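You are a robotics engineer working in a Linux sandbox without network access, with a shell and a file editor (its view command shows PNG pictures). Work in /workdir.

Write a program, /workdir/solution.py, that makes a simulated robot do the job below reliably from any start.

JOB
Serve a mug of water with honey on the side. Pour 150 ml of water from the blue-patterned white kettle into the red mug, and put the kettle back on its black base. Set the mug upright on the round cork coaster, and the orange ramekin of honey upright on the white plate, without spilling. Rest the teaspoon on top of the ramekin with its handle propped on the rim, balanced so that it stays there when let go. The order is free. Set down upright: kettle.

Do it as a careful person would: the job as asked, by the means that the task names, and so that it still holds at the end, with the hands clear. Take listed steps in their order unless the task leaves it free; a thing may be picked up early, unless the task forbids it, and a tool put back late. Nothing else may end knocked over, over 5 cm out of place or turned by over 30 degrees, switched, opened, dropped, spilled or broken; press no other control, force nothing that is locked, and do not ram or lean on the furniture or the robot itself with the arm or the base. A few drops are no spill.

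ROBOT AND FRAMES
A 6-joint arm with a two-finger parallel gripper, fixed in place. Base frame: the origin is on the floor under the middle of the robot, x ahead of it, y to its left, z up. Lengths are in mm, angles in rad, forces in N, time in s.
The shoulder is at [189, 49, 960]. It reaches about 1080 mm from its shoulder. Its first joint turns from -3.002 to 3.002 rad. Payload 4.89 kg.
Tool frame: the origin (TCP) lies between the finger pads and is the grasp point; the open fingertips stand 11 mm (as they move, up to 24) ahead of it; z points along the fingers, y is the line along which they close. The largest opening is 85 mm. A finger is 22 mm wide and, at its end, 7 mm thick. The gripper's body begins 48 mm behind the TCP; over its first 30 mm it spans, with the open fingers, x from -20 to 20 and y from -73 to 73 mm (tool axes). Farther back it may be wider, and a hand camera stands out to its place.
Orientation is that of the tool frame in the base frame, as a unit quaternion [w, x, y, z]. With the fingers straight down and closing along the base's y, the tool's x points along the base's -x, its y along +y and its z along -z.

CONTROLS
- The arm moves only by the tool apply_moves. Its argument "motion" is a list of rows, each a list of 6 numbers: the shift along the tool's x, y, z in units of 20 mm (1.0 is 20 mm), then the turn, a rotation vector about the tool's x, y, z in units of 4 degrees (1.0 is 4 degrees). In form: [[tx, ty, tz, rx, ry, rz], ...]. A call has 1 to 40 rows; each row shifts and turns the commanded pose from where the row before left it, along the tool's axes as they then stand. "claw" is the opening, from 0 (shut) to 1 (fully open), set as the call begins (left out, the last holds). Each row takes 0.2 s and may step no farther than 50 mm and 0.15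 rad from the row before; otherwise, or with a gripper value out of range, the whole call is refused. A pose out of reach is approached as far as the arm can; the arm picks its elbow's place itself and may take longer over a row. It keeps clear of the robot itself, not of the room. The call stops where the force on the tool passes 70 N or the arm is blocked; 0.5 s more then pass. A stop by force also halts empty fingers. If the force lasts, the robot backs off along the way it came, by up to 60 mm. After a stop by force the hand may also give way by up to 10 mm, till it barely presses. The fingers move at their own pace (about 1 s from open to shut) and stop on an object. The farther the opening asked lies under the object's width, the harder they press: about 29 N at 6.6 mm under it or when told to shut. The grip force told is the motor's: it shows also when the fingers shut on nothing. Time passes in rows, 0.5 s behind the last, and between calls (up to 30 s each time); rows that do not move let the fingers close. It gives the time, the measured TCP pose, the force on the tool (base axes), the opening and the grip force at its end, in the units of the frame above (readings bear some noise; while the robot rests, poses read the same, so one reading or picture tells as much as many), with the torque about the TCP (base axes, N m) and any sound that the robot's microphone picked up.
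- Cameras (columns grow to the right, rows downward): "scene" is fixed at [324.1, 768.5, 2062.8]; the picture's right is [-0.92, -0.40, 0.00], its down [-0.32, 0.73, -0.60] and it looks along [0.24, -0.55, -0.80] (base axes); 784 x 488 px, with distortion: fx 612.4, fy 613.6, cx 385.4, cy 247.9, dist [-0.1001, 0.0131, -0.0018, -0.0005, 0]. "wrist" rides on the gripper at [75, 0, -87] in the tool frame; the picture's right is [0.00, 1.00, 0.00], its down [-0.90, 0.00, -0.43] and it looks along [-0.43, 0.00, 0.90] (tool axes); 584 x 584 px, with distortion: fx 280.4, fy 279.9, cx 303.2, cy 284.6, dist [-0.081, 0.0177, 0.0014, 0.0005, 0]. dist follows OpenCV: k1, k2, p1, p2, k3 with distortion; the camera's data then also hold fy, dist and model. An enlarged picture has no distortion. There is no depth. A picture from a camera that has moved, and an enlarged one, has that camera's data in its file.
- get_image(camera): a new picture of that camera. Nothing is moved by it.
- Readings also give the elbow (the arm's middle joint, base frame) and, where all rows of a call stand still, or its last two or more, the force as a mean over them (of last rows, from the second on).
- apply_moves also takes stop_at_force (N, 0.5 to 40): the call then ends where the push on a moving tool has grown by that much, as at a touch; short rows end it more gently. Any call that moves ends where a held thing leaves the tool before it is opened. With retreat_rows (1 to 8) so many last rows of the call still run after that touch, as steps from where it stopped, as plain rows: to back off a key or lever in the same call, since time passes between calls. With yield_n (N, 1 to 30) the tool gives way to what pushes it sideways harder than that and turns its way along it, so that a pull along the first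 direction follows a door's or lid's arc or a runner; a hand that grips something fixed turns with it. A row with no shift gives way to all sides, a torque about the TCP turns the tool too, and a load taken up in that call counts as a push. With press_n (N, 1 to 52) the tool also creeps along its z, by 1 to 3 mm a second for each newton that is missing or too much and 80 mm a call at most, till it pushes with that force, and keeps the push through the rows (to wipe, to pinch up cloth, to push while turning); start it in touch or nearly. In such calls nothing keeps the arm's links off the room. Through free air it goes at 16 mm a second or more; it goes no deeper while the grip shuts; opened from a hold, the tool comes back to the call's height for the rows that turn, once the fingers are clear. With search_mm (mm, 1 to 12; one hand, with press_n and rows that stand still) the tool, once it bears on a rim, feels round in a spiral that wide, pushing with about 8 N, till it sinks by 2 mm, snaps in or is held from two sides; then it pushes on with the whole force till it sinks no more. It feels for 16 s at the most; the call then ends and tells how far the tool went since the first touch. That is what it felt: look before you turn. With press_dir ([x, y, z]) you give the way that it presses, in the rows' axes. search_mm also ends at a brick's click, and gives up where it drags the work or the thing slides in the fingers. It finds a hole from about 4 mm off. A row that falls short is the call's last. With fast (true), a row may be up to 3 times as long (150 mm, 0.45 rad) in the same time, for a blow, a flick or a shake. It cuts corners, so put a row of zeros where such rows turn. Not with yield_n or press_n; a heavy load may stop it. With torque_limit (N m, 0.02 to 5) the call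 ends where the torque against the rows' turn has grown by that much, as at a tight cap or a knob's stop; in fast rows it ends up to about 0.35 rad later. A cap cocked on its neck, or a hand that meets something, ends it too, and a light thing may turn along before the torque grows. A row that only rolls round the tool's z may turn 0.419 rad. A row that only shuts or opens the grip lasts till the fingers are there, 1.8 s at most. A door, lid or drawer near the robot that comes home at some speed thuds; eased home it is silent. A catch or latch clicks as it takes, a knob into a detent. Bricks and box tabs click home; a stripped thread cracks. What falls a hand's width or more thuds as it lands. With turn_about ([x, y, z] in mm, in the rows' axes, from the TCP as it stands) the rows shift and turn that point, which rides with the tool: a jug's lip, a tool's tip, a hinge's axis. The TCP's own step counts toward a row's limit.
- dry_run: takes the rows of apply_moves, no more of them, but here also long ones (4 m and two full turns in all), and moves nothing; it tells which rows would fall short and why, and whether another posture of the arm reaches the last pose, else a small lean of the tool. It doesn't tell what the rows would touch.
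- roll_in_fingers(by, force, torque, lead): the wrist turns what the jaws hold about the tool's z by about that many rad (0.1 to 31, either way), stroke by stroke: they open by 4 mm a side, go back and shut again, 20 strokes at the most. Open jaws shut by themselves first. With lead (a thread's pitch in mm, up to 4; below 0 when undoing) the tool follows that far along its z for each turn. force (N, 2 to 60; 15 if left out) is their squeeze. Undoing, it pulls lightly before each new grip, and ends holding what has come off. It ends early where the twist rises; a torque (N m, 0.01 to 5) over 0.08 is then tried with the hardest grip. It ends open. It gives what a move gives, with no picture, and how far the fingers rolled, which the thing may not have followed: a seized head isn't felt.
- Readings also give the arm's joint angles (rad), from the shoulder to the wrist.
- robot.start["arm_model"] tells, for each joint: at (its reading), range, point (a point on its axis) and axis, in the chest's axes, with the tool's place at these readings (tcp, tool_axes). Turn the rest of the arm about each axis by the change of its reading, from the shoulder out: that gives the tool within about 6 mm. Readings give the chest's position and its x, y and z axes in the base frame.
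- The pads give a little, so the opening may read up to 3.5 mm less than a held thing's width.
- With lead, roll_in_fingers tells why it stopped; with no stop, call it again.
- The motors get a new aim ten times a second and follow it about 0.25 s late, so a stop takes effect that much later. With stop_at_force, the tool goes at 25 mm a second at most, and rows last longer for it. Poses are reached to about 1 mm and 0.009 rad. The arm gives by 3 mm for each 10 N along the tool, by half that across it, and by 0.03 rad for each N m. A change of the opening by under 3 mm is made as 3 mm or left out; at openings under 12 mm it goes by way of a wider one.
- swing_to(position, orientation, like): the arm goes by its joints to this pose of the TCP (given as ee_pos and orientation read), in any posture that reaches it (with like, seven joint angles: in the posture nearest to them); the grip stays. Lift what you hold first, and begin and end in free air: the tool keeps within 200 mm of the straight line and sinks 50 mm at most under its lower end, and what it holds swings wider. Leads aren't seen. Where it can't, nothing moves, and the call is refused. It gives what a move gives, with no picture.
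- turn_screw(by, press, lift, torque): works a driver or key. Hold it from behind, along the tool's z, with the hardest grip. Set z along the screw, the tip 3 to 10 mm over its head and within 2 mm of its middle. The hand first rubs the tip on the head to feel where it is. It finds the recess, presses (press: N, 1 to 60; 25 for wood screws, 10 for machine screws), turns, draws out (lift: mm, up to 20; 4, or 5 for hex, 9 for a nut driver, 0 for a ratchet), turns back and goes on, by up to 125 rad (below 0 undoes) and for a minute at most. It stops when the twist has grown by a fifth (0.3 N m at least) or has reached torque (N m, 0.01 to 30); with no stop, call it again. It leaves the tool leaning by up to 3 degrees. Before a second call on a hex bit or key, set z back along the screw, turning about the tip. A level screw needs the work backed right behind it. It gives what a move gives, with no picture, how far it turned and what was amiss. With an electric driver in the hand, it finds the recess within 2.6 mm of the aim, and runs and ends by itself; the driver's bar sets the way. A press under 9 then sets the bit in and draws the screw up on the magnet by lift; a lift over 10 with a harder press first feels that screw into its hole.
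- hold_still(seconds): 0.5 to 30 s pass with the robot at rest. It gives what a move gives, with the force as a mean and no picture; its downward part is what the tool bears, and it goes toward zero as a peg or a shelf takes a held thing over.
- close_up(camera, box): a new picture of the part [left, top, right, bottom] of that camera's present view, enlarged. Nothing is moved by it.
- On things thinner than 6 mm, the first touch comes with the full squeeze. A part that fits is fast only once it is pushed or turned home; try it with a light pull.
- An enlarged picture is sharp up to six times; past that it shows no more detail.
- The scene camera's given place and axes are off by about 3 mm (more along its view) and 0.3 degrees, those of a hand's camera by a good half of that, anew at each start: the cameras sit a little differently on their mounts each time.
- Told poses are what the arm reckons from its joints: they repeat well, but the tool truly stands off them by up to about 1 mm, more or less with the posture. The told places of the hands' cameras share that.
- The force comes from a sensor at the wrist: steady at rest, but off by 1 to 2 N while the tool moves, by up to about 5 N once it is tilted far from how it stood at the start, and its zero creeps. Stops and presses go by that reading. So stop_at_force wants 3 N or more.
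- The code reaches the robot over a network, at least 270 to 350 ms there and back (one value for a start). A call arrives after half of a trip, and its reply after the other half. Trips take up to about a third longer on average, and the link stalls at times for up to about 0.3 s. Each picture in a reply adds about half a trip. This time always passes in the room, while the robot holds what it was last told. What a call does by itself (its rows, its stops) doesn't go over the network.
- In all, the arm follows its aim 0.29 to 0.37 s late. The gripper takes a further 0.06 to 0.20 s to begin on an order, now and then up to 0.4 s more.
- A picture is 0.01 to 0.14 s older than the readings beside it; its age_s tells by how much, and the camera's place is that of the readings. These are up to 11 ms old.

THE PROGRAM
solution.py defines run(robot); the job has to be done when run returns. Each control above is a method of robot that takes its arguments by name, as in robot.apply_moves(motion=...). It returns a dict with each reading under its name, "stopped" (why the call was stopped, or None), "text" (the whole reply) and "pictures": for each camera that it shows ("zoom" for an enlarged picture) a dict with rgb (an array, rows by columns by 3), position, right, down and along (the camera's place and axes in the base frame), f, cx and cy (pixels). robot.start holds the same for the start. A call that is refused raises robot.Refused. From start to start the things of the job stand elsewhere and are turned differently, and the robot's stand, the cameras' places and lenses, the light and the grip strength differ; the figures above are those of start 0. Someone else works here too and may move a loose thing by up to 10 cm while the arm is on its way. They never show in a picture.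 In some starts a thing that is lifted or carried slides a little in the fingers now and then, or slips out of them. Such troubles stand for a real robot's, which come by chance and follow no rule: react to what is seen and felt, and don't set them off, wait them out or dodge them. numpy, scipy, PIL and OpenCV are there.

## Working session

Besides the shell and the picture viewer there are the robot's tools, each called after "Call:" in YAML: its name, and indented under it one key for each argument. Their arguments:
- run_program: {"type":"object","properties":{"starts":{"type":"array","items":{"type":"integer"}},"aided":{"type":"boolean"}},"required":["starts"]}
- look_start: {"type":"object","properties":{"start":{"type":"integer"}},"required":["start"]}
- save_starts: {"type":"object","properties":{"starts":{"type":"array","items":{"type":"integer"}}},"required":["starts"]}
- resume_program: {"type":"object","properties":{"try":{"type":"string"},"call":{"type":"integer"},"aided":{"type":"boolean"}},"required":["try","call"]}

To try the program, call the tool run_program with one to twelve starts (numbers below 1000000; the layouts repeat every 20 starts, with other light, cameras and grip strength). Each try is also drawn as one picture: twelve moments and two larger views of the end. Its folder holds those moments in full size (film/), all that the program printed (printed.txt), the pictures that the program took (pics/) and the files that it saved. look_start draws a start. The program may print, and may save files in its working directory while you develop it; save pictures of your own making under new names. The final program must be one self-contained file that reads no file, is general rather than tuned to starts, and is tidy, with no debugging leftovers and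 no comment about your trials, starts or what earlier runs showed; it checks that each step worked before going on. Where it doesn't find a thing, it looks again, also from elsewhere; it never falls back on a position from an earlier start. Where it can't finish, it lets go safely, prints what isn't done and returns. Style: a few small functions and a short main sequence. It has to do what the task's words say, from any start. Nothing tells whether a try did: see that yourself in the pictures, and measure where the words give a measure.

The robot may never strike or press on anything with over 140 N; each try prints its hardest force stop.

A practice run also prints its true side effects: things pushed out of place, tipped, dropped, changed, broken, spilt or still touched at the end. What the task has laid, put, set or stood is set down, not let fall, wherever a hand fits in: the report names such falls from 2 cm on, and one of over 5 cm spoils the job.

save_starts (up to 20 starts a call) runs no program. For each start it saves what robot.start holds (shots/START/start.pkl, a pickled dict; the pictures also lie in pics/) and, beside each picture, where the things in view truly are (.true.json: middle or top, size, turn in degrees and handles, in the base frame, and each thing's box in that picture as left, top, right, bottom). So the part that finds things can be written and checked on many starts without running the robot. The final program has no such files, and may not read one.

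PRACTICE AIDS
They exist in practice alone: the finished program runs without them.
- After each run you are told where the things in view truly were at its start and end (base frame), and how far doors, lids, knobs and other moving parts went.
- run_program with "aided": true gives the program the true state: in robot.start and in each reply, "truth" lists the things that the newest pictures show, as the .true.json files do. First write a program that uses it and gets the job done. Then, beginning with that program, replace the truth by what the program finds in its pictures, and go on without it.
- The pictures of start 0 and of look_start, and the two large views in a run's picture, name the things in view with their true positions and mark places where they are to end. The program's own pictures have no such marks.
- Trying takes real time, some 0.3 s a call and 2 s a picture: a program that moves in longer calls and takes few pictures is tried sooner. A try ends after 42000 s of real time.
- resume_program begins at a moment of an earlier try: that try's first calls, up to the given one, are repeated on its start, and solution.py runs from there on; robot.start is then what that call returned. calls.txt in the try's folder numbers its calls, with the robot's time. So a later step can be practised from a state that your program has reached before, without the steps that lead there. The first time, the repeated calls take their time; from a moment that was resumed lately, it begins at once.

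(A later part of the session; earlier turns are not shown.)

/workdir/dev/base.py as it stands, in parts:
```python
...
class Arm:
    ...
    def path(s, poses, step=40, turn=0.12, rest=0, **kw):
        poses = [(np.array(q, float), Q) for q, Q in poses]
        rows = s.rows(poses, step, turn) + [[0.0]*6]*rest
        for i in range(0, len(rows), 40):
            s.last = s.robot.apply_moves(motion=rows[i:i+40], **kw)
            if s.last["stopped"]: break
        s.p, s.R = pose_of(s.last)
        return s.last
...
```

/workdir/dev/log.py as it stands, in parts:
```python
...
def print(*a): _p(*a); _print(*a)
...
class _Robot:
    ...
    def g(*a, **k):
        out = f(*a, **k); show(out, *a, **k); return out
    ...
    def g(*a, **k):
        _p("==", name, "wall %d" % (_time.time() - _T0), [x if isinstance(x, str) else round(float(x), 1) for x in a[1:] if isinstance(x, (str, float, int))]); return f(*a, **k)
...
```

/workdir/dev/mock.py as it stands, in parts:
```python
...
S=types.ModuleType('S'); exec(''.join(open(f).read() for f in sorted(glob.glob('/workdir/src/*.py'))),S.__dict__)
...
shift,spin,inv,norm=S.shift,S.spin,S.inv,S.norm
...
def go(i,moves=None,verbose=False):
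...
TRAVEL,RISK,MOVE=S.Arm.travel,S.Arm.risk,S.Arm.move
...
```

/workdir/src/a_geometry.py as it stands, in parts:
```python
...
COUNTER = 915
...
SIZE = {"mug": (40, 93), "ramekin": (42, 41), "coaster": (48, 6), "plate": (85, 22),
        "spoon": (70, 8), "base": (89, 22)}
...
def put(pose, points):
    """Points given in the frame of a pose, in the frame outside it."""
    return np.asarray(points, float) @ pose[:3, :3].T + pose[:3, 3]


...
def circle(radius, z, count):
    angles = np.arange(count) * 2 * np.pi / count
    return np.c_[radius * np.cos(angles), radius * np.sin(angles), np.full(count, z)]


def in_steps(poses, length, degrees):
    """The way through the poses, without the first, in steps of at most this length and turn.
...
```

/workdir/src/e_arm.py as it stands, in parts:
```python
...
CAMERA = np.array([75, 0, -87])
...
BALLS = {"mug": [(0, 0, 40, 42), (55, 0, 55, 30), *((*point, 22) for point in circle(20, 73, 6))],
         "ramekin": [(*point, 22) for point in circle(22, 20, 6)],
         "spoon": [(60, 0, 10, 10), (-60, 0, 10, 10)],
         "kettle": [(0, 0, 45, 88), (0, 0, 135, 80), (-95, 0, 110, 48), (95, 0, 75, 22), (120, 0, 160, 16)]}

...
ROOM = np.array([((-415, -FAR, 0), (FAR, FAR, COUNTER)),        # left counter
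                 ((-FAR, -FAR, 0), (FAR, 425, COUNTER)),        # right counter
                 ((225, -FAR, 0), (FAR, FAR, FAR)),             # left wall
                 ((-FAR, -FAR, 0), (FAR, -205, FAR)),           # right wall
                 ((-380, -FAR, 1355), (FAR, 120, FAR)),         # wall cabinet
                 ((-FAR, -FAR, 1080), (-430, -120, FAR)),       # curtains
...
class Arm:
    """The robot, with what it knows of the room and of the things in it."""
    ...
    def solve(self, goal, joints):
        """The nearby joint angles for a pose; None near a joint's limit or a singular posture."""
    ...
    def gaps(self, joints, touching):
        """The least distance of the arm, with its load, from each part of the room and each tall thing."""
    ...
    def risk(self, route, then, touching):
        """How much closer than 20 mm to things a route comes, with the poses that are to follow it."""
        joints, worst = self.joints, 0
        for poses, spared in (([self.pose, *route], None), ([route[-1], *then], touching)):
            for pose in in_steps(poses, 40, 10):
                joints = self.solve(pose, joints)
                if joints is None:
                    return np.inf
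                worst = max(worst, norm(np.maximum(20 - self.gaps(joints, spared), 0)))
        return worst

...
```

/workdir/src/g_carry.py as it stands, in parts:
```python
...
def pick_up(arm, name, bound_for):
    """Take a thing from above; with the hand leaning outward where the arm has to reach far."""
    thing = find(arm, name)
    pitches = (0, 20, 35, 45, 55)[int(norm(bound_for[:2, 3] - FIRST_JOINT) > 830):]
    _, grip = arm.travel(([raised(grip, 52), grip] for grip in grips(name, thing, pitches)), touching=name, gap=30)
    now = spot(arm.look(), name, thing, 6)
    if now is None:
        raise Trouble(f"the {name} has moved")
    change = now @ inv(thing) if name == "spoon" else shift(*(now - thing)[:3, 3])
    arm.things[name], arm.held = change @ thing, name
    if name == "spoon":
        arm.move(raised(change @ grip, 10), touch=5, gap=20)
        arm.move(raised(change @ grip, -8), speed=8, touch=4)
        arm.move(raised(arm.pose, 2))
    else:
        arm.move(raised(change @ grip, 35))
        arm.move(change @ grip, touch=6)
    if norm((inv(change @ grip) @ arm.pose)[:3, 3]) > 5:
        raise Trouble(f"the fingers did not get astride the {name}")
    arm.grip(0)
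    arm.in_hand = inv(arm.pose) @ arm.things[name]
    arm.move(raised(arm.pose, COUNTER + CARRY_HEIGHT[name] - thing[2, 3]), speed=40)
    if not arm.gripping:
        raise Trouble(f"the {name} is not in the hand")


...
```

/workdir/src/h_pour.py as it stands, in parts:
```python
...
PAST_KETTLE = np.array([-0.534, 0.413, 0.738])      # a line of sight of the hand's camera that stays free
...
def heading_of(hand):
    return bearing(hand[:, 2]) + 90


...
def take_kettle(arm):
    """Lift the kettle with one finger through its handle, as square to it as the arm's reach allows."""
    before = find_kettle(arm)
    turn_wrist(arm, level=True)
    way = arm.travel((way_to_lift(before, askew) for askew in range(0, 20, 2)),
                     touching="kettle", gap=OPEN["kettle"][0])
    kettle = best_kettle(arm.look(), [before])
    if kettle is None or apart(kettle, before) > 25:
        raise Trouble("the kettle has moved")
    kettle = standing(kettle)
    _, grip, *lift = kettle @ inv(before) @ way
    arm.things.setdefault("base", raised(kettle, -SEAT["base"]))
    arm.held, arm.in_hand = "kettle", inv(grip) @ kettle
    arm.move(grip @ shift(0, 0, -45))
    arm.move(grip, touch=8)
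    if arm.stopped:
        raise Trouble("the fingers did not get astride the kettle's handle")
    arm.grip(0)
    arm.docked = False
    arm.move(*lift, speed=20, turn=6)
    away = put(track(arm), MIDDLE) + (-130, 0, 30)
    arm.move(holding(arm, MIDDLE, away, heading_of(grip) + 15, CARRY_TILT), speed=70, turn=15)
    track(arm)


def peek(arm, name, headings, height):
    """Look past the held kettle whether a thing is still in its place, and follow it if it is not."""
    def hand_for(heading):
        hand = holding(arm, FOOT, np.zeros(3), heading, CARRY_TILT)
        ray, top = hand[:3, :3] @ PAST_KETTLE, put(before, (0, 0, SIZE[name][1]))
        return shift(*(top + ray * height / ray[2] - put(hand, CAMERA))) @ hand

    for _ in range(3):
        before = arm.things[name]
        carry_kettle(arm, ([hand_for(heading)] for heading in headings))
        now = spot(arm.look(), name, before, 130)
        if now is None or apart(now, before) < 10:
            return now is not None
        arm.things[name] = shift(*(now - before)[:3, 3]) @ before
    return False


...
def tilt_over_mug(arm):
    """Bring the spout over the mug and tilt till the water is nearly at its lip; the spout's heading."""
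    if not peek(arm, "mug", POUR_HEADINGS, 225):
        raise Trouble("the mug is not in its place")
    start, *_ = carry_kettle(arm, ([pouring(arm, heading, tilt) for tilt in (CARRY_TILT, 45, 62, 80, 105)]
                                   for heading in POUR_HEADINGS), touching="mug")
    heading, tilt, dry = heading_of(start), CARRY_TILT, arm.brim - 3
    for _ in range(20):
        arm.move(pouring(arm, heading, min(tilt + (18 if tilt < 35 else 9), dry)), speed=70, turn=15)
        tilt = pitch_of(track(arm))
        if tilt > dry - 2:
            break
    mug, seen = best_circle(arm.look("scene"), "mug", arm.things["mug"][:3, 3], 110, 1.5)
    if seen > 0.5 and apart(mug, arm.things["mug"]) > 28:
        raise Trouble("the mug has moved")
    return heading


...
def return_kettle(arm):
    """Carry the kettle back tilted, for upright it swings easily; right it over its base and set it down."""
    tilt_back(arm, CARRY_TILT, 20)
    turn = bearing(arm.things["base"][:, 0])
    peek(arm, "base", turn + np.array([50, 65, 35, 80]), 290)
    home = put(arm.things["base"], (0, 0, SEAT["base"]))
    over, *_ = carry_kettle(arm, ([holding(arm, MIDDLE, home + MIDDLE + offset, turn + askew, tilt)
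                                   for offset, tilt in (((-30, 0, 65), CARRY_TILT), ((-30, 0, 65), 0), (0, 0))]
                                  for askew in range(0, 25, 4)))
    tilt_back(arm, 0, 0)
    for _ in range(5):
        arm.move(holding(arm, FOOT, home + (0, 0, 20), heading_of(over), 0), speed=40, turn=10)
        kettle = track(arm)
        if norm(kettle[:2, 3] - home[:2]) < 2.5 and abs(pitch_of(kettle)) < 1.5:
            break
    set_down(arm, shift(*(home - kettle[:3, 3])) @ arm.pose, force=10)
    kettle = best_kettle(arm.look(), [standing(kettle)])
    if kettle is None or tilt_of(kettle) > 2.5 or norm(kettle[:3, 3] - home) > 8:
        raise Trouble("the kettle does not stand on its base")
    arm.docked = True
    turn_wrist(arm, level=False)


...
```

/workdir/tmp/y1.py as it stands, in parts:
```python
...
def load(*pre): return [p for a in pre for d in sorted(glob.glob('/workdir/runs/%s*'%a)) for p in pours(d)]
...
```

```bash
cd /workdir; python3 dev/mock.py 10 14 slip v | cut -c1-200 | head -90
```

```text
     5.8 look_at:mug            rank 6 route 1 (z 1208) risk 0.0  to [ 767.6  224.2 1208. ]  q [ 0.1  0.4  1.1  1.8  1.5 -0.2]  0.5s
     9.8 look_at:plate          rank 6 route 1 (z 1137) risk 0.0  to [ 668.4 -282.9 1137. ]  q [-0.7  0.2  1.5  2.   1.5 -0.2]  0.5s
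    12.4 look_at:ramekin        rank 0 route 1 (z 1156) risk 0.0  to [ 535.3  -71.1 1156.2]  q [-0.4 -0.1  1.6  1.5  1.6 -0.3]  0.0s
    14.4 pick_up:ramekin        rank 0 route 1 (z 1018) risk 0.0  to [ 497.6  -16.3 1018.2]  q [-0.2 -0.1  2.   1.9  1.8 -0.1]  0.0s
    25.6 carry_to:ramekin       rank 1 route 1 (z 1009) risk 0.0  to [ 751.  -297.7 1009.2]  q [-0.5  0.6  1.2  1.9  1.8 -0.6]  0.1s
    37.2 look_at:plate          rank 0 route 1 (z 1137) risk 0.0  to [ 723.5 -304.4 1137.2]  q [-0.6  0.6  0.8  1.4  1.6 -0.2]  0.0s
    41.2 look_at:coaster        rank 6 route 1 (z 1121) risk 0.0  to [ 565.5  195.1 1121. ]  q [ 0.1 -0.1  1.8  2.1  1.5 -0.3]  0.4s
    43.6 look_at:mug            rank 6 route 1 (z 1208) risk 0.0  to [ 758.7  231.8 1208. ]  q [ 0.1  0.4  1.1  1.8  1.5 -0.2]  0.4s
    45.0 look_at:mug            rank 6 route 1 (z 1208) risk 0.0  to [ 758.7  231.8 1208. ]  q [ 0.1  0.4  1.1  1.8  1.5 -0.2]  0.2s
    47.2 pick_up:mug            rank 0 route 1 (z 1056) risk 0.0  to [ 804.9  206.7 1056. ]  q [ 0.1  0.7  0.9  1.6  1.6 -0.2]  0.0s
    56.6 bring_mug:mug          rank 0 route 1 (z 1039) risk 0.0  to [ 756.5  370.3 1039. ]  q [ 0.3  0.7  0.8  1.6  1.6 -0.2]  0.0s
    65.2 look_at:mug            rank 6 route 1 (z 1208) risk 0.0  to [ 706.   384.9 1208. ]  q [ 0.3  0.4  1.   1.8  1.5 -0.2]  0.2s
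    66.6 look_at:mug            rank 0 route 1 (z 1205) risk 0.0  to [ 694.1  377.8 1205. ]  q [ 0.3  0.3  1.2  1.9  1.5 -0.2]  0.0s
The mug holds 0 ml
    70.2 find_kettle:None       rank 0 route 1 (z 1130) risk 0.0  to [ 560.  -50. 1130.]  q [-0.6 -0.3  2.4  3.   1.  -0.4]  0.0s
    73.2 turn_wrist:None        rank 0 route 1 (z 1130) risk 0.0  to [ 560.  -50. 1130.]  q [-0.4 -0.   1.6  1.6  1.6 -0.4]  0.0s
    80.7 take_kettle:None       rank 1 route 1 (z 1049) risk 0.0  to [ 911.4   72.1 1048.5]  q [ 0.2  1.   0.7  0.1 -2.6  0.6]  0.1s
   103.3 carry_kettle:kettle    rank 0 route 3 (z 1232) risk 0.0  to [ 538.4  466.6 1159.7]  q [ 0.7  0.2  1.7  0.3 -2.   0.3]  0.3s
   111.8 carry_kettle:kettle    rank 3 route 1 (z 1233) risk 0.0  to [ 650.7  150.4 1233.4]  q [ 0.2  0.   1.7  0.1 -2.   0.3]  0.1s
   169.7 carry_kettle:kettle    rank 3 route 1 (z 1151) risk 0.0  to [ 713.5  120.5 1151.3]  q [-0.3  0.1  1.8  0.3 -0.8  0. ]  0.2s
   179.3 carry_kettle:kettle    rank 1 route 1 (z 1152) risk 0.0  to [ 951.6   10.9 1152.1]  q [ 0.1  1.   0.4 -0.2 -2.5  0.1]  0.1s
   199.3 turn_wrist:None        rank 0 route 1 (z 1272) risk 0.0  to [ 651.3  142.6 1271.9]  q [-0.4 -0.   1.6  0.  -0.5  0.8]  0.0s
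   206.0 look_at:mug            rank 0 route 1 (z 1205) risk 0.0  to [ 694.1  377.8 1205. ]  q [ 0.3  0.3  1.2  1.9  1.5 -0.2]  0.0s
The mug holds 83 ml
   209.6 find_kettle:None       rank 0 route 1 (z 1130) risk 0.0  to [ 560.  -50. 1130.]  q [-0.6 -0.3  2.4  3.   1.  -0.4]  0.0s
   212.6 turn_wrist:None        rank 0 route 1 (z 1130) risk 0.0  to [ 560.  -50. 1130.]  q [-0.4 -0.   1.6  1.6  1.6 -0.4]  0.0s
   220.1 take_kettle:None       rank 0 route 1 (z 1047) risk 0.0  to [ 913.6   71.2 1047. ]  q [ 0.2  1.   0.7  0.1 -2.6  0.6]  0.0s
   239.1 carry_kettle:kettle    rank 4 route 1 (z 1161) risk 1.8  to [ 526.9  355.  1161.1]  q [ 0.2 -0.1  2.   0.3 -0.9  0.3]  0.3s
   247.6 carry_kettle:kettle    rank 0 route 1 (z 1233) risk 0.0  to [ 787.3  141.1 1233.3]  q [-0.1  0.2  1.5  0.1 -1.2  0.3]  0.0s
   295.9 carry_kettle:kettle    rank 3 route 1 (z 1153) risk 0.0  to [ 699.7  119.9 1152.6]  q [-0.3  0.1  1.8  0.3 -0.8  0.1]  0.2s
   305.5 carry_kettle:kettle    rank 1 route 1 (z 1152) risk 0.0  to [ 951.3   11.5 1151.9]  q [ 0.1  1.   0.4 -0.1 -2.5  0.1]  0.1s
   325.6 turn_wrist:None        rank 0 route 1 (z 1272) risk 0.0  to [ 651.3  142.6 1271.9]  q [-0.4 -0.   1.6  0.  -0.5  0.8]  0.0s
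   332.3 look_at:mug            rank 0 route 1 (z 1205) risk 0.0  to [ 694.1  377.8 1205. ]  q [ 0.3  0.3  1.2  1.9  1.5 -0.2]  0.0s
The mug holds 147 ml
   334.5 look_at:coaster        rank 0 route 1 (z 1121) risk 0.0  to [ 622.1  229.1 1121.2]  q [ 0.2  0.2  1.4  1.6  1.6 -0.2]  0.0s
   336.7 look_at:mug            rank 6 route 1 (z 1208) risk 0.0  to [ 706.   384.9 1208. ]  q [ 0.3  0.4  1.   1.8  1.5 -0.2]  0.3s
   338.9 pick_up:mug            rank 0 route 1 (z 1056) risk 0.0  to [ 756.5  370.3 1056. ]  q [ 0.3  0.7  0.8  1.5  1.6 -0.2]  0.0s
   348.1 carry_to:mug           rank 0 route 1 (z 1039) risk 0.0  to [ 617.7  292.5 1039. ]  q [ 0.3  0.3  1.5  1.8  1.6 -0.1]  0.0s
   358.7 look_at:coaster        rank 0 route 1 (z 1120) risk 0.0  to [ 550.3  199.8 1119.6]  q [ 0.1 -0.1  1.9  2.1  1.5 -0.3]  0.0s
   362.7 look_at:plate          rank 0 route 1 (z 1137) risk 0.0  to [ 723.5 -304.4 1137.2]  q [-0.6  0.6  0.8  1.4  1.6 -0.2]  0.0s
   364.1 look_at:ramekin        rank 0 route 1 (z 1161) risk 0.0  to [ 723.5 -304.4 1161.2]  q [-0.6  0.6  0.8  1.3  1.6 -0.2]  0.0s
   366.9 look_at:spoon          rank 0 route 1 (z 1123) risk 0.0  to [ 533.7  -93.1 1123.2]  q [-0.5 -0.1  1.7  1.6  1.6 -0.3]  0.0s
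   368.7 look_at:spoon          rank 0 route 1 (z 1123) risk 0.0  to [ 638.3  -83.5 1123.2]  q [-0.4  0.2  1.4  1.6  1.6 -0.2]  0.0s
   370.7 look_at:spoon          rank 6 route 1 (z 1123) risk 0.0  to [ 698.5 -100.4 1123. ]  q [-0.4  0.2  1.6  2.1  1.5 -0.2]  0.3s
   373.7 pick_up:spoon          rank 0 route 1 (z 992) risk 0.0  to [725.3 -92.6 992. ]  q [-0.3  0.4  1.4  1.9  1.6  0.7]  0.0s
   388.2 carry_to:spoon         rank 3 route 1 (z 1006) risk 0.2  to [ 742.4 -254.2 1006. ]  q [-0.5  0.6  1.2  1.8  1.6 -1.2]  0.1s
   400.8 look_at:ramekin        rank 0 route 1 (z 1161) risk 0.0  to [ 723.5 -304.4 1161.2]  q [-0.6  0.6  0.8  1.3  1.6 -0.2]  0.0s
   403.6 withdraw:None          rank 0 route 1 (z 1130) risk 0.0  to [ 560.  -50. 1130.]  q [-0.4 -0.   1.6  1.6  1.6 -0.4]  0.0s
Done
10 (0.33, 'take_kettle') time 404 calls 160 pics 86 ml 147 plan 5s take_kettle:None[r1,1,0 ] carry_kettle:kettle[r3,1,0 ] carry_kettle:kettle[r1,1,0 ] carry_kettle:kettle[r4,1,2 ]
     6.0 look_at:mug            rank 12 route 1 (z 1184) risk 0.0  to [ 876.3  293.2 1183.6]  q [ 0.2  0.6  1.   2.3  1.4 -0.1]  1.0s
    10.6 look_at:plate          rank 6 route 1 (z 1137) risk 0.0  to [ 704.9 -325.8 1137. ]  q [-0.7  0.3  1.3  2.   1.5 -0.2]  0.6s
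    14.0 look_at:ramekin        rank 6 route 1 (z 1156) risk 0.0  to [ 808.2   62.  1156. ]  q [-0.1  0.4  1.2  1.9  1.5 -0.2]  0.4s
    16.2 pick_up:ramekin        rank 0 route 1 (z 1018) risk 0.0  to [ 831.1  114.9 1018.2]  q [ 0.1  0.7  0.9  1.6  1.8 -0. ]  0.0s
    28.2 carry_to:ramekin       rank 1 route 1 (z 1009) risk 0.0  to [ 786.7 -343.7 1009.2]  q [-0.6  0.7  1.   1.9  1.8 -0.6]  0.1s
    39.8 look_at:plate          rank 0 route 1 (z 1137) risk 0.0  to [ 759.  -349.5 1137.2]  q [-0.6  0.8  0.5  1.3  1.6 -0.2]  0.0s
    43.6 look_at:coaster        rank 12 route 1 (z 1097) risk 0.0  to [ 597.7  102.8 1096.6]  q [-0.2 -0.2  2.1  2.7  1.4 -0.3]  0.5s
    46.6 look_at:mug            rank 12 route 1 (z 1184) risk 0.0  to [ 867.7  300.1 1183.6]  q [ 0.2  0.6  1.1  2.3  1.4 -0.1]  0.9s
    48.0 look_at:mug            rank 12 route 1 (z 1184) risk 0.0  to [ 867.7  300.1 1183.6]  q [ 0.2  0.6  1.1  2.3  1.4 -0.1]  0.4s
    50.2 pick_up:mug            rank 14 route 1 (z 1058) risk 0.0  to [ 971.4  297.8 1058.1]  q [ 0.1  0.9  0.7  2.2  1.4 -0.2]  0.6s
    59.6 bring_mug:mug          rank 0 route 1 (z 1041) risk 0.0  to [ 784.3  330.6 1041.1]  q [ 0.2  0.5  1.5  2.6  1.4 -0.2]  0.0s
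    68.4 look_at:mug            rank 6 route 1 (z 1208) risk 0.0  to [ 739.9  350.8 1208. ]  q [ 0.3  0.5  1.   1.8  1.5 -0.2]  0.3s
    69.8 look_at:mug            rank 0 route 1 (z 1205) risk 0.0  to [ 727.6  344.4 1205. ]  q [ 0.3  0.4  1.1  1.9  1.5 -0.2]  0.0s
The mug holds 0 ml
    73.2 find_kettle:None       rank 0 route 1 (z 1130) risk 0.0  to [ 560.  -50. 1130.]  q [-0.6 -0.3  2.4  3.   1.  -0.4]  0.0s
    76.2 turn_wrist:None        rank 0 route 1 (z 1130) risk 0.0  to [ 559.9  -49.7 1129.9]  q [-0.4 -0.   1.6  1.6  1.6 -0.4]  0.0s
    83.3 take_kettle:None       rank 6 route 1 (z 1056) risk 0.0  to [ 934.6   24.2 1056. ]  q [ 0.1  0.9  0.8 -0.  -2.4  0.7]  0.5s
   105.7 carry_kettle:kettle    rank 0 route 3 (z 1234) risk 0.0  to [ 606.3  431.7 1153.2]  q [ 0.6  0.2  1.6  0.2 -1.9  0.3]  0.4s
   113.6 carry_kettle:kettle    rank 5 route 1 (z 1234) risk 0.0  to [ 628.6  140.7 1234. ]  q [ 0.3  0.1  1.5 -0.1 -2.4  0.4]  0.1s
   177.3 carry_kettle:kettle    rank 3 route 1 (z 1145) risk 0.0  to [ 799.8   91.7 1144.7]  q [-0.3  0.3  1.5  0.1 -0.8 -0.1]  0.2s
   185.5 carry_kettle:kettle    rank 6 route 1 (z 1153) risk 0.0  to [1014.7  -54.1 1152.8]  q [-0.1  1.   0.3 -0.3 -2.   0.1]  0.4s
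   204.9 turn_wrist:None        rank 0 route 1 (z 1272) risk 0.0  to [ 650.9  142.5 1271.6]  q [-0.4 -0.   1.6  0.  -0.5  0.8]  0.0s
   211.4 look_at:mug            rank 0 route 1 (z 1205) risk 0.0  to [ 727.6  344.4 1205. ]  q [ 0.3  0.4  1.1  1.9  1.5 -0.2]  0.0s
The mug holds 70 ml
   214.8 find_kettle:None       rank 0 route 1 (z 1130) risk 0.0  to [ 560.  -50. 1130.]  q [-0.6 -0.3  2.4  3.   1.  -0.4]  0.0s
   217.8 turn_wrist:None        rank 0 route 1 (z 1130) risk 0.0  to [ 559.9  -49.7 1129.9]  q [-0.4 -0.   1.6  1.6  1.6 -0.4]  0.0s
   224.7 take_kettle:None       rank 0 route 1 (z 1047) risk 0.0  to [ 957.9  -18.1 1047. ]  q [-0.   0.8  1.   0.3 -2.1  0.6]  0.0s
   247.5 carry_kettle:kettle    rank 0 route 3 (z 1232) risk 0.0  to [ 565.9  430.4 1161.1]  q [ 0.6  0.1  1.7  0.3 -1.9  0.3]  0.4s
   256.0 carry_kettle:kettle    rank 3 route 1 (z 1233) risk 0.0  to [ 684.4  115.  1233.3]  q [ 0.1  0.   1.7  0.1 -1.9  0.3]  0.1s
   303.1 carry_kettle:kettle    rank 3 route 1 (z 1153) risk 0.0  to [ 729.3   86.4 1152.6]  q [-0.3  0.1  1.8  0.3 -0.8  0. ]  0.2s
   312.1 carry_kettle:kettle    rank 3 route 1 (z 1152) risk 0.0  to [ 995.5  -36.2 1151.9]  q [-0.   1.   0.3 -0.2 -2.3  0.1]  0.2s
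   331.8 turn_wrist:None        rank 0 route 1 (z 1272) risk 0.0  to [ 650.9  142.5 1271.6]  q [-0.4 -0.   1.6  0.  -0.5  0.8]  0.0s
   338.3 look_at:mug            rank 0 route 1 (z 1205) risk 0.0  to [ 727.6  344.4 1205. ]  q [ 0.3  0.4  1.1  1.9  1.5 -0.2]  0.0s
The mug holds 147 ml
   340.7 look_at:coaster        rank 0 route 1 (z 1121) risk 0.0  to [ 722.9  137.  1121.2]  q [ 0.   0.4  1.1  1.5  1.6 -0.2]  0.0s
   343.1 look_at:mug            rank 6 route 1 (z 1208) risk 0.0  to [ 739.9  350.8 1208. ]  q [ 0.3  0.5  1.   1.8  1.5 -0.2]  0.3s
   345.3 pick_up:mug            rank 0 route 1 (z 1056) risk 0.0  to [ 789.4  333.2 1056. ]  q [ 0.3  0.8  0.7  1.5  1.6 -0.2]  0.0s
   354.5 carry_to:mug           rank 0 route 1 (z 1039) risk 0.0  to [ 730.1  200.2 1039. ]  q [ 0.1  0.5  1.2  1.7  1.6 -0.1]  0.0s
   365.1 look_at:coaster        rank 0 route 1 (z 1120) risk 0.0  to [ 647.   121.3 1119.6]  q [-0.1  0.   1.7  2.1  1.5 -0.2]  0.0s
   368.9 look_at:plate          rank 0 route 1 (z 1137) risk 0.0  to [ 759.  -349.5 1137.2]  q [-0.6  0.8  0.5  1.3  1.6 -0.2]  0.0s
```

```bash
cd /workdir; python3 - <<'EOF'
def sub(f,a,b):
    s=open(f).read(); assert s.count(a)==1,(f,a,s.count(a)); open(f,'w').write(s.replace(a,b))
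E='src/e_arm.py'
sub(E,'''        joints, worst = self.joints, 0
''','''        joints, worst = self.joints, 0
        least = min(6, self.gaps(joints, None)[:len(ROOM)].min() - 2)
''')
sub(E,'''                if joints is None:
                    return np.inf
                worst = max(worst, norm(np.maximum(20 - self.gaps(joints, spared), 0)))
''','''                gaps = None if joints is None else self.gaps(joints, spared)
                if gaps is None or gaps[:len(ROOM)].min() < least:
                    return np.inf
                worst = max(worst, norm(np.maximum(20 - gaps, 0)))
''')
sub(E,'''        """How much closer than 20 mm to things a route comes, with the poses that are to follow it."""''',
'''        """How much closer than 20 mm to things a route and the poses after it come; endless if it is barred."""''')
H='src/h_pour.py'
sub(H,'def peek(arm, name, headings, height):','def peek(arm, name, headings):')
sub(H,'''        ray, top = hand[:3, :3] @ PAST_KETTLE, put(before, (0, 0, SIZE[name][1]))
        return shift(*(top + ray * height / ray[2] - put(hand, CAMERA))) @ hand''','''        ray, top = hand[:3, :3] @ PAST_KETTLE, put(before, (0, 0, SIZE[name][1]))
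        return shift(*(top + ray * (COUNTER + 350 - top[2]) / ray[2] - put(hand, CAMERA))) @ hand''')
sub(H,'POUR_HEADINGS, 225)','POUR_HEADINGS)')
sub(H,'np.array([50, 65, 35, 80]), 290)','np.array([50, 65, 35, 80]))')
sub(H,'(-130, 0, 30)','(-130, 0, 65)')
EOF
cat > tmp/h4.py <<'EOF'
import pickle,sys,glob,numpy as np
exec(''.join(open(f).read() for f in sorted(glob.glob('src/*.py'))))
np.set_printoptions(suppress=True,precision=1,linewidth=200)
names=['lcounter','rcounter','lwall','rwall','cabinet','curtain','plug','tap']
for r in sorted(glob.glob('runs/02[23]*/log.pkl')):
    L=pickle.load(open(r,'rb')); out=[]
    for n,s in L['states'].items():
        if s['room'] is None: continue
        a=Arm.__new__(Arm); a.__dict__.update(s); g=a.gaps(a.joints,None)[:8]
        out.append((round(g.min()),names[g.argmin()],n))
    print(r,sorted(out)[:4])
EOF
python3 tmp/h4.py;  python3 dev/mock.py slip | grep -v "The mug holds" | uniq -c | cut -c1-300
```

```text
      1 Done
      1 0 (0.44, 'move') time 396 calls 158 pics 85 ml 145 plan 2s carry_kettle:kettle[r2,1,0 ] carry_kettle:kettle[r1,1,0 ] carry_kettle:kettle[r5,1,0 ]
      1 Done
      1 1 (0.33, 'move') time 403 calls 158 pics 85 ml 145 plan 4s carry_kettle:kettle[r2,1,0 ] carry_kettle:kettle[r1,1,0 ] carry_kettle:kettle[r6,1,0 ]
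      1 Done
      1 2 (0.36, 'take_kettle') time 387 calls 148 pics 83 ml 147 plan 4s carry_kettle:kettle[r2,1,0 ] carry_kettle:kettle[r3,1,0 ]
      1 Done
      1 3 (0.37, 'move') time 395 calls 158 pics 85 ml 145 plan 3s carry_kettle:kettle[r2,1,0 ] carry_kettle:kettle[r1,1,0 ] carry_kettle:kettle[r4,1,0 ] carry_kettle:kettle[r6,1,0 ]
      1 Done
      1 4 (0.31, 'move') time 397 calls 159 pics 86 ml 149 plan 4s take_kettle:None[r3,1,0 ] carry_kettle:kettle[r2,1,0 ] carry_kettle:kettle[r3,1,0 ] carry_kettle:kettle[r1,1,0 ] carry_kettle:kettle[r6,1,0 ]
      1 Done
      1 5 (0.3, 'move') time 395 calls 159 pics 86 ml 148 plan 4s take_kettle:None[r3,1,0 ] carry_kettle:kettle[r4,1,0 ] carry_kettle:kettle[r3,1,0 ] carry_kettle:kettle[r2,1,0 ] carry_kettle:kettle[r1,1,0 ] carry_kettle:kettle[r4,3,0 ]
      1 Done
      1 6 (0.32, 'move') time 396 calls 159 pics 86 ml 146 plan 4s carry_kettle:kettle[r2,1,0 ] carry_kettle:kettle[r1,1,0 ] carry_kettle:kettle[r5,1,0 ]
      1 Done
      1 7 (0.31, 'move') time 398 calls 159 pics 86 ml 147 plan 5s take_kettle:None[r3,1,0 ] carry_kettle:kettle[r4,1,0 ] carry_kettle:kettle[r3,1,0 ] carry_kettle:kettle[r2,1,0 ] carry_kettle:kettle[r1,1,0 ] carry_kettle:kettle[r4,3,0 ]
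      1 Done
      1 8 (0.47, 'move') time 375 calls 146 pics 81 ml 145 plan 3s carry_kettle:kettle[r2,1,0 ] carry_kettle:kettle[r1,1,0 ]
      1 Done
      1 9 (0.31, 'move') time 402 calls 158 pics 85 ml 145 plan 4s take_kettle:None[r3,1,0 ] carry_kettle:kettle[r2,1,0 ] carry_kettle:kettle[r3,1,0 ] carry_kettle:kettle[r1,1,0 ] carry_kettle:kettle[r6,1,0 ]
      1 Done
      1 10 (0.33, 'take_kettle') time 401 calls 159 pics 86 ml 147 plan 4s take_kettle:None[r1,1,0 ] carry_kettle:kettle[r2,1,0 ] carry_kettle:kettle[r3,1,0 ] carry_kettle:kettle[r1,1,0 ]
      1 Done
      1 11 (0.44, 'move') time 399 calls 158 pics 85 ml 145 plan 4s carry_kettle:kettle[r2,1,0 ] carry_kettle:kettle[r1,1,0 ] carry_kettle:kettle[r3,1,0 ]
      1 Done
      1 12 (0.32, 'move') time 405 calls 159 pics 86 ml 149 plan 7s take_kettle:None[r3,1,0 ] carry_kettle:kettle[r4,1,0 ] carry_kettle:kettle[r3,1,0 ] carry_kettle:kettle[r2,1,0 ]
      1 Done
      1 13 (0.3, 'move') time 399 calls 158 pics 85 ml 148 plan 4s carry_kettle:kettle[r4,1,0 ] carry_kettle:kettle[r3,1,0 ]
      1 Done
      1 14 (0.3, 'move') time 399 calls 159 pics 86 ml 147 plan 8s take_kettle:None[r6,1,0 ] carry_kettle:kettle[r4,1,0 ] carry_kettle:kettle[r3,1,0 ] carry_kettle:kettle[r6,1,0 ] carry_kettle:kettle[r2,1,0 ]
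      1 Done
      1 15 (0.29, 'take_kettle') time 397 calls 159 pics 86 ml 144 plan 7s take_kettle:None[r5,1,0 ] carry_kettle:kettle[r4,1,0 ] carry_kettle:kettle[r3,1,0 ] carry_kettle:kettle[r6,1,0 ] carry_kettle:kettle[r2,1,0 ] carry_kettle:kettle[r1,1,0 ] carry_kettle:kettle[r5,3,0 ]
      1 Done
      1 16 (0.31, 'move') time 393 calls 158 pics 85 ml 144 plan 6s take_kettle:None[r3,1,0 ] carry_kettle:kettle[r4,1,0 ] carry_kettle:kettle[r3,1,0 ] carry_kettle:kettle[r2,1,0 ] carry_kettle:kettle[r1,1,0 ]
      1 Done
      1 17 (0.45, 'move') time 397 calls 158 pics 85 ml 145 plan 5s carry_kettle:kettle[r2,1,0 ] carry_kettle:kettle[r1,1,0 ] carry_kettle:kettle[r6,1,0 ]
      1 Done
      1 18 (0.33, 'move') time 400 calls 158 pics 85 ml 147 plan 6s carry_kettle:kettle[r2,1,0 ] carry_kettle:kettle[r1,1,0 ] carry_kettle:kettle[r4,1,0 ]
      1 Done
      1 19 (0.29, 'take_kettle') time 388 calls 159 pics 86 ml 147 plan 6s take_kettle:None[r5,1,0 ] carry_kettle:kettle[r4,1,0 ] carry_kettle:kettle[r3,1,0 ] carry_kettle:kettle[r6,1,0 ] carry_kettle:kettle[r2,1,0 ] carry_kettle:kettle[r1,1,0 ] carry_kettle:kettle[r5,1,0 ]Traceback (most recent call last):
  File "/workdir/tmp/h4.py", line 9, in <module>
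    a=Arm.__new__(Arm); a.__dict__.update(s); g=a.gaps(a.joints,None)[:8]
                                                ~~~~~~^^^^^^^^^^^^^^^
  File "<string>", line 484, in gaps
ValueError: matmul: Input operand 1 does not have enough dimensions (has 0, gufunc core with signature (n?,k),(k,m?)->(n?,m?) requires 1)
```

```bash
cd /workdir; python3 - <<'EOF'
def sub(f,a,b):
    s=open(f).read(); assert s.count(a)==1,(f,a,s.count(a)); open(f,'w').write(s.replace(a,b))
G='src/g_carry.py'
sub(G,'''    arm.things[name], arm.held = change @ thing, name
''','''    arm.things[name], arm.held, arm.in_hand = change @ thing, name, inv(grip) @ thing
''')
s=open('tmp/h4.py').read().replace("if s['room'] is None: continue","if s['room'] is None or s['held'] and s['in_hand'] is None: continue"); open('tmp/h4.py','w').write(s)
EOF
python3 tmp/h4.py; cat > tmp/h5.py <<'EOF'
import sys; sys.argv.append('slip'); sys.path.insert(0,'dev')
import mock; S=mock.S; np=mock.np
old=S.carry_kettle
def ck(arm,options,touching=None):
    options=list(options)
    names=['lcounter','rcounter','lwall','rwall','cabinet','curtain','plug','tap']+list(arm.things.keys()&S.BALLS.keys()-{arm.held,None})
    for r,(g,*then) in enumerate(options):
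        j=arm.joints; least=(99,''); ok=True
        for q in S.in_steps([arm.pose,g],40,10):
            j2=arm.solve(q,j)
            if j2 is None: ok=False; break
            j=j2; gg=arm.gaps(j,None); least=min(least,(round(gg.min()),names[gg.argmin()]))
        print('     opt',r,round(S.heading_of(g)),g[:3,3],'foot',(g@arm.in_hand)[:3,3],ok,least,'risk %.1f'%mock.RISK(arm,[g],then,touching),j)
    w=old(arm,options,touching); print('   chose',round(S.heading_of(w[0]))); return w
S.carry_kettle=ck
mock.go(int(sys.argv[1]))
EOF
python3 tmp/h5.py 1
```

```text
runs/022_start202/log.pkl [(6, 'cabinet', 415), (23, 'cabinet', 395), (23, 'cabinet', 396), (23, 'cabinet', 397)]
runs/022_start203/log.pkl [(43, 'cabinet', 21), (44, 'lcounter', 342), (44, 'lcounter', 343), (44, 'lcounter', 344)]
runs/022_start204/log.pkl [(41, 'cabinet', 21), (43, 'cabinet', 441), (43, 'cabinet', 442), (46, 'cabinet', 447)]
runs/022_start205/log.pkl [(39, 'lcounter', 168), (39, 'lcounter', 169), (44, 'lcounter', 167), (45, 'lcounter', 166)]
runs/022_start207/log.pkl [(44, 'cabinet', 21), (54, 'cabinet', 18), (54, 'lcounter', 227), (54, 'lcounter', 302)]
runs/022_start212/log.pkl [(24, 'curtain', 16), (24, 'curtain', 17), (40, 'curtain', 22), (40, 'curtain', 23)]
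runs/022_start213/log.pkl [(28, 'curtain', 16), (28, 'curtain', 17), (31, 'cabinet', 384), (31, 'curtain', 379)]
runs/022_start214/log.pkl [(19, 'curtain', 428), (19, 'curtain', 429), (20, 'curtain', 22), (20, 'curtain', 23)]
runs/022_start215/log.pkl [(10, 'lcounter', 154), (10, 'lcounter', 155), (19, 'lcounter', 236), (19, 'lcounter', 237)]
runs/022_start216/log.pkl [(34, 'curtain', 16), (34, 'curtain', 17), (42, 'cabinet', 21), (42, 'cabinet', 411)]
runs/022_start218/log.pkl [(18, 'cabinet', 22), (18, 'cabinet', 23), (23, 'lwall', 31), (23, 'lwall', 32)]
runs/022_start219/log.pkl [(20, 'cabinet', 469), (20, 'cabinet', 470), (20, 'cabinet', 471), (20, 'cabinet', 472)]
runs/023_start1000/log.pkl [(46, 'lcounter', 183), (47, 'lcounter', 182), (48, 'lcounter', 184), (48, 'lcounter', 185)]
runs/023_start1001/log.pkl [(-9, 'cabinet', 282), (-9, 'cabinet', 283), (-7, 'cabinet', 284), (24, 'cabinet', 22)]
runs/023_start1002/log.pkl [(28, 'curtain', 234), (28, 'curtain', 235), (28, 'curtain', 236), (28, 'curtain', 237)]
runs/023_start1006/log.pkl [(44, 'cabinet', 21), (51, 'lcounter', 175), (52, 'lcounter', 101), (52, 'lcounter', 102)]
runs/023_start1008/log.pkl [(22, 'curtain', 301), (22, 'curtain', 302), (22, 'curtain', 327), (22, 'curtain', 328)]
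runs/023_start1009/log.pkl [(24, 'cabinet', 287), (24, 'cabinet', 288), (27, 'cabinet', 317), (27, 'cabinet', 318)]
runs/023_start1010/log.pkl [(-12, 'rcounter', 130), (-12, 'rcounter', 152), (-12, 'rcounter', 153), (-12, 'rcounter', 154)]
runs/023_start1011/log.pkl [(16, 'cabinet', 254), (40, 'cabinet', 249), (40, 'cabinet', 250), (40, 'cabinet', 251)]
runs/023_start1013/log.pkl [(19, 'curtain', 240), (19, 'curtain', 241), (19, 'curtain', 242), (21, 'curtain', 234)]
runs/023_start1015/log.pkl [(24, 'curtain', 244), (24, 'curtain', 245), (27, 'lcounter', 104), (27, 'lcounter', 105)]
runs/023_start1017/log.pkl [(26, 'cabinet', 336), (33, 'cabinet', 307), (33, 'cabinet', 308), (36, 'cabinet', 337)]
runs/023_start1019/log.pkl [(22, 'cabinet', 22), (22, 'cabinet', 23), (22, 'cabinet', 389), (22, 'cabinet', 390)]
The mug holds 0 ml
     opt 0 105 [ 490.3  327.5 1193.1] foot [ 483.8  402.9 1042.6] True (6, 'mug') risk 14.2 [ 0.5 -0.2  2.   0.2 -1.8  0.3]
     opt 1 90 [ 515.8  389.1 1193.1] foot [ 529.1  463.6 1042.6] True (-9, 'mug') risk 29.2 [ 0.8  0.1  1.7  0.2 -2.3  0.3]
     opt 2 120 [ 481.5  261.4 1193.1] foot [ 455.8  332.6 1042.6] True (30, 'mug') risk 0.0 [ 0.  -0.4  2.1  0.2 -1.1  0.3]
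     opt 3 75 [ 556.4  441.9 1193.1] foot [ 588.6  510.5 1042.6] True (-11, 'mug') risk inf [ 0.9  0.4  1.3  0.2 -2.7  0.2]
     opt 4 135 [ 490.2  195.3 1193.1] foot [ 446.9  257.4 1042.6] True (55, 'mug') risk 0.0 [-0.4 -0.4  2.1  0.2 -0.3  0.3]
     opt 5 60 [ 609.3  482.5 1193.1] foot [ 658.1  540.3 1042.6] False (-16, 'lwall') risk inf [ 0.7  0.6  1.1  0.1 -2.8  0.2]
     opt 6 45 [ 670.9  507.9 1193.1] foot [ 733.   551.2 1042.6] False (-16, 'lwall') risk inf [ 0.5  0.7  0.9  0.  -2.9  0.2]
   chose 120
     opt 0 105 [ 787.3   -0.9 1233.3] foot [ 780.9   74.5 1082.8] True (44, 'mug') risk 0.0 [-0.4  0.2  1.5  0.1 -0.9  0.3]
     opt 1 90 [ 717.7   -5.  1233.3] foot [ 731.    69.5 1082.8] True (59, 'mug') risk 0.0 [-0.3  0.   1.7  0.1 -1.2  0.3]
     opt 2 120 [ 853.4   21.1 1233.3] foot [ 827.7   92.3 1082.8] True (30, 'mug') risk 0.0 [-0.4  0.4  1.2  0.  -0.6  0.3]
     opt 3 75 [ 649.4    9.  1233.3] foot [ 681.6   77.5 1082.8] True (73, 'mug') risk 0.0 [-0.2 -0.1  1.8  0.1 -1.7  0.3]
     opt 4 135 [ 911.6   59.4 1233.3] foot [ 868.3  121.5 1082.8] True (-9, 'cabinet') risk inf [-0.4  0.7  0.7 -0.1 -0.4  0.3]
     opt 5 60 [ 587.1   40.2 1233.3] foot [ 635.9   98.1 1082.8] True (82, 'mug') risk 0.0 [ 0.1 -0.1  1.8  0.1 -2.2  0.3]
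     opt 6 45 [ 535.    86.5 1233.3] foot [ 597.1  129.8 1082.8] True (89, 'mug') risk inf [ 0.4 -0.   1.7  0.2 -2.7  0.2]
   chose 105
     opt 0 87 [ 727.7  179.8 1190.7] foot [ 744.9  253.5 1040.2] True (-15, 'mug') risk 35.0 [ 0.1  0.2  1.6  0.2 -1.8  0.1]
     opt 1 102 [ 674.4   82.8 1190.7] foot [ 671.9  158.5 1040.2] True (22, 'mug') risk 0.0 [-0.3 -0.1  1.9  0.3 -1.1  0.1]
     opt 2 72 [ 804.2  259.6 1190.7] foot [ 839.9  326.4 1040.2] True (-20, 'lwall') risk inf [ 0.4  0.5  1.2  0.1 -2.2  0. ]
     opt 3 117 [ 648.   -24.6 1190.7] foot [ 626.    47.9 1040.2] True (59, 'mug') risk 0.0 [-0.7 -0.   1.8  0.3 -0.4  0.1]
   chose 102
     opt 0 37 [ 947.4 -124.2 1151.9] foot [1014.9  -90.  1001.4] True (21, 'mug') risk 0.0 [-0.1  0.9  0.5 -0.1 -2.4  0.1]
     opt 1 41 [ 951.3 -130.5 1151.9] foot [1016.3  -91.7 1001.4] True (22, 'mug') risk 0.0 [-0.1  0.9  0.6 -0.  -2.3  0.1]
     opt 2 45 [ 955.7 -136.5 1151.9] foot [1017.8  -93.2 1001.4] True (22, 'mug') risk 0.0 [-0.1  0.9  0.7 -0.  -2.2  0.1]
     opt 3 49 [ 960.5 -142.2 1151.9] foot [1019.4  -94.7 1001.4] True (22, 'mug') risk 0.0 [-0.2  0.8  0.7  0.  -2.1  0.1]
     opt 4 53 [ 965.6 -147.5 1151.9] foot [1021.1  -96.  1001.4] True (22, 'mug') risk 0.0 [-0.2  0.8  0.8  0.  -2.   0.1]
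     opt 5 57 [ 971.1 -152.4 1151.9] foot [1022.9  -97.2 1001.4] True (22, 'mug') risk 0.0 [-0.2  0.8  0.8  0.  -1.9  0.1]
     opt 6 61 [ 977.  -157.  1151.9] foot [1024.7  -98.3 1001.4] True (23, 'mug') risk 0.0 [-0.2  0.8  0.8  0.  -1.8  0.1]
   chose 37
The mug holds 54 ml
     opt 0 105 [ 490.3  327.5 1193.1] foot [ 483.8  402.9 1042.6] True (6, 'mug') risk 14.5 [ 0.5 -0.2  2.   0.2 -1.8  0.3]
     opt 1 90 [ 515.8  389.1 1193.1] foot [ 529.1  463.6 1042.6] True (-9, 'mug') risk 29.0 [ 0.8  0.1  1.7  0.2 -2.3  0.3]
     opt 2 120 [ 481.5  261.4 1193.1] foot [ 455.8  332.6 1042.6] True (28, 'mug') risk 0.0 [ 0.  -0.4  2.1  0.2 -1.1  0.3]
     opt 3 75 [ 556.4  441.9 1193.1] foot [ 588.6  510.5 1042.6] True (-11, 'mug') risk inf [ 0.9  0.4  1.3  0.2 -2.7  0.2]
     opt 4 135 [ 490.2  195.3 1193.1] foot [ 446.9  257.4 1042.6] True (54, 'mug') risk 0.0 [-0.4 -0.4  2.1  0.2 -0.3  0.3]
     opt 5 60 [ 609.3  482.5 1193.1] foot [ 658.1  540.3 1042.6] False (-16, 'lwall') risk inf [ 0.7  0.6  1.1  0.1 -2.8  0.2]
     opt 6 45 [ 670.9  507.9 1193.1] foot [ 733.   551.2 1042.6] False (-16, 'lwall') risk inf [ 0.5  0.6  1.   0.  -2.8  0.2]
   chose 120
     opt 0 105 [ 787.3   -0.9 1233.3] foot [ 780.9   74.5 1082.8] True (44, 'mug') risk 0.0 [-0.4  0.2  1.5  0.1 -0.9  0.3]
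     opt 1 90 [ 717.7   -5.  1233.3] foot [ 731.    69.5 1082.8] True (59, 'mug') risk 0.0 [-0.3  0.   1.7  0.1 -1.2  0.3]
     opt 2 120 [ 853.4   21.1 1233.3] foot [ 827.7   92.3 1082.8] True (30, 'mug') risk 0.0 [-0.4  0.4  1.2  0.  -0.6  0.3]
     opt 3 75 [ 649.4    9.  1233.3] foot [ 681.6   77.5 1082.8] True (73, 'mug') risk 0.0 [-0.2 -0.1  1.8  0.1 -1.7  0.3]
     opt 4 135 [ 911.6   59.4 1233.3] foot [ 868.3  121.5 1082.8] True (-9, 'cabinet') risk inf [-0.4  0.7  0.7 -0.1 -0.4  0.3]
     opt 5 60 [ 587.1   40.2 1233.3] foot [ 635.9   98.1 1082.8] True (82, 'mug') risk 0.0 [ 0.1 -0.1  1.8  0.1 -2.2  0.3]
     opt 6 45 [ 535.    86.5 1233.3] foot [ 597.1  129.8 1082.8] True (89, 'mug') risk inf [ 0.4 -0.   1.7  0.2 -2.7  0.2]
   chose 105
     opt 0 87 [ 722.5  187.5 1190.6] foot [ 739.7  261.2 1040.1] True (-15, 'mug') risk 35.5 [ 0.2  0.2  1.7  0.2 -1.8  0. ]
     opt 1 102 [ 667.4   88.9 1190.6] foot [ 665.   164.6 1040.1] True (21, 'mug') risk 0.0 [-0.3 -0.1  1.9  0.3 -1.1  0. ]
     opt 2 72 [ 801.3  268.4 1190.6] foot [ 837.   335.1 1040.1] True (-22, 'lwall') risk inf [ 0.4  0.5  1.2  0.1 -2.3  0. ]
     opt 3 117 [ 639.7  -20.5 1190.6] foot [ 617.7   52.  1040.1] True (60, 'mug') risk 0.0 [-0.7 -0.   1.9  0.3 -0.4  0. ]
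   chose 102
     opt 0 37 [ 947.4 -124.2 1151.9] foot [1014.9  -90.  1001.4] True (18, 'mug') risk 1.7 [-0.1  0.9  0.5 -0.1 -2.4  0.1]
     opt 1 41 [ 951.3 -130.5 1151.9] foot [1016.3  -91.7 1001.4] True (18, 'mug') risk 1.8 [-0.1  0.9  0.6 -0.  -2.3  0.1]
     opt 2 45 [ 955.7 -136.5 1151.9] foot [1017.8  -93.2 1001.4] True (19, 'mug') risk 1.4 [-0.1  0.9  0.7 -0.  -2.2  0.1]
     opt 3 49 [ 960.5 -142.2 1151.9] foot [1019.4  -94.7 1001.4] True (19, 'mug') risk 1.0 [-0.2  0.8  0.7  0.  -2.1  0.1]
     opt 4 53 [ 965.6 -147.5 1151.9] foot [1021.1  -96.  1001.4] True (19, 'mug') risk 0.6 [-0.2  0.8  0.8  0.  -2.   0.1]
     opt 5 57 [ 971.1 -152.4 1151.9] foot [1022.9  -97.2 1001.4] True (20, 'mug') risk 0.2 [-0.2  0.8  0.8  0.  -1.9  0.1]
     opt 6 61 [ 977.  -157.  1151.9] foot [1024.7  -98.3 1001.4] True (20, 'mug') risk 0.0 [-0.2  0.8  0.8  0.  -1.8  0.1]
   chose 61
The mug holds 145 ml
Done
1 (0.33, 'move') time 403 calls 158 pics 85 ml 145 plan 4s carry_kettle:kettle[r2,1,0 ] carry_kettle:kettle[r1,1,0 ] carry_kettle:kettle[r6,1,0 ]
```

```bash
cd /workdir; python3 - <<'EOF'
def sub(f,a,b):
    s=open(f).read(); assert s.count(a)==1,(f,a,s.count(a)); open(f,'w').write(s.replace(a,b))
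E='src/e_arm.py'
sub(E,'''         "kettle": [(0, 0, 45, 88), (0, 0, 135, 80), (-95, 0, 110, 48), (95, 0, 75, 22), (120, 0, 160, 16)]}''',
'''         "kettle": [(0, 0, 85, 88), (0, 0, 135, 80), (-95, 0, 110, 48), (95, 0, 75, 22), (120, 0, 160, 16),
                    *((*point, 26) for point in circle(62, 20, 12))]}''')
EOF
python3 dev/mock.py slip | grep -v "The mug holds" | uniq -c | cut -c1-300 | sed 's/carry_kettle:kettle/ck/g'
```

```text
      1 Done
      1 0 (0.44, 'move') time 397 calls 158 pics 85 ml 145 plan 2s ck[r2,1,0 ] ck[r1,1,0 ] ck[r3,1,0 ]
      1 Done
      1 1 (0.33, 'move') time 404 calls 158 pics 85 ml 145 plan 4s ck[r2,1,0 ] ck[r1,1,0 ] ck[r4,1,0 ] ck[r3,1,0 ]
      1 Done
      1 2 (0.36, 'take_kettle') time 385 calls 148 pics 83 ml 147 plan 4s ck[r2,1,0 ] ck[r3,1,0 ]
      1 Done
      1 3 (0.37, 'move') time 399 calls 158 pics 85 ml 145 plan 3s ck[r2,1,0 ] ck[r3,1,0 ]
      1 Done
      1 4 (0.31, 'move') time 398 calls 159 pics 86 ml 149 plan 5s take_kettle:None[r3,1,0 ] ck[r4,1,0 ] ck[r3,1,0 ] ck[r2,1,0 ]
      1 Done
      1 5 (0.3, 'move') time 395 calls 159 pics 86 ml 148 plan 4s take_kettle:None[r3,1,0 ] ck[r4,1,0 ] ck[r3,1,0 ] ck[r2,1,0 ]
      1 Done
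      1 6 (0.32, 'move') time 397 calls 158 pics 85 ml 146 plan 4s ck[r2,1,0 ] ck[r3,1,0 ]
      1 Done
      1 7 (0.31, 'move') time 398 calls 159 pics 86 ml 147 plan 5s take_kettle:None[r3,1,0 ] ck[r4,1,0 ] ck[r3,1,0 ] ck[r2,1,0 ]
      1 Done
      1 8 (0.47, 'move') time 377 calls 146 pics 81 ml 145 plan 3s ck[r2,1,0 ] ck[r3,1,0 ]
      1 Done
      1 9 (0.31, 'move') time 401 calls 158 pics 85 ml 145 plan 4s take_kettle:None[r3,1,0 ] ck[r4,1,0 ] ck[r3,1,0 ] ck[r2,1,0 ]
      1 Done
      1 10 (0.33, 'take_kettle') time 402 calls 159 pics 86 ml 147 plan 4s take_kettle:None[r1,1,0 ] ck[r2,1,0 ] ck[r3,1,0 ] ck[r1,1,0 ]
      1 Done
      1 11 (0.44, 'move') time 403 calls 158 pics 85 ml 145 plan 3s ck[r2,1,0 ] ck[r3,1,0 ]
      1 Done
      1 12 (0.32, 'move') time 403 calls 158 pics 85 ml 149 plan 6s take_kettle:None[r3,1,0 ] ck[r4,1,0 ] ck[r3,1,0 ] ck[r2,1,0 ]
      1 Done
      1 13 (0.3, 'move') time 401 calls 158 pics 85 ml 148 plan 3s ck[r4,1,0 ] ck[r3,1,0 ] ck[r2,1,0 ]
      1 Done
      1 14 (0.3, 'move') time 399 calls 159 pics 86 ml 147 plan 7s take_kettle:None[r6,1,0 ] ck[r4,1,0 ] ck[r3,1,0 ] ck[r6,1,0 ] ck[r2,1,0 ]
      1 Done
      1 15 (0.29, 'take_kettle') time 397 calls 159 pics 86 ml 144 plan 6s take_kettle:None[r5,1,0 ] ck[r4,1,0 ] ck[r3,1,0 ] ck[r6,1,0 ] ck[r2,1,0 ]
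      1 Done
      1 16 (0.31, 'move') time 392 calls 157 pics 84 ml 144 plan 5s take_kettle:None[r3,1,0 ] ck[r4,1,0 ] ck[r3,1,0 ] ck[r2,1,0 ]
      1 Done
      1 17 (0.45, 'move') time 398 calls 158 pics 85 ml 145 plan 4s ck[r2,1,0 ] ck[r1,1,0 ] ck[r3,1,0 ]
      1 Done
      1 18 (0.33, 'move') time 404 calls 158 pics 85 ml 147 plan 5s ck[r2,1,0 ] ck[r3,1,0 ]
      1 Done
      1 19 (0.29, 'take_kettle') time 389 calls 159 pics 86 ml 147 plan 5s take_kettle:None[r5,1,0 ] ck[r4,1,0 ] ck[r3,1,0 ] ck[r6,1,0 ] ck[r2,1,0 ]
```

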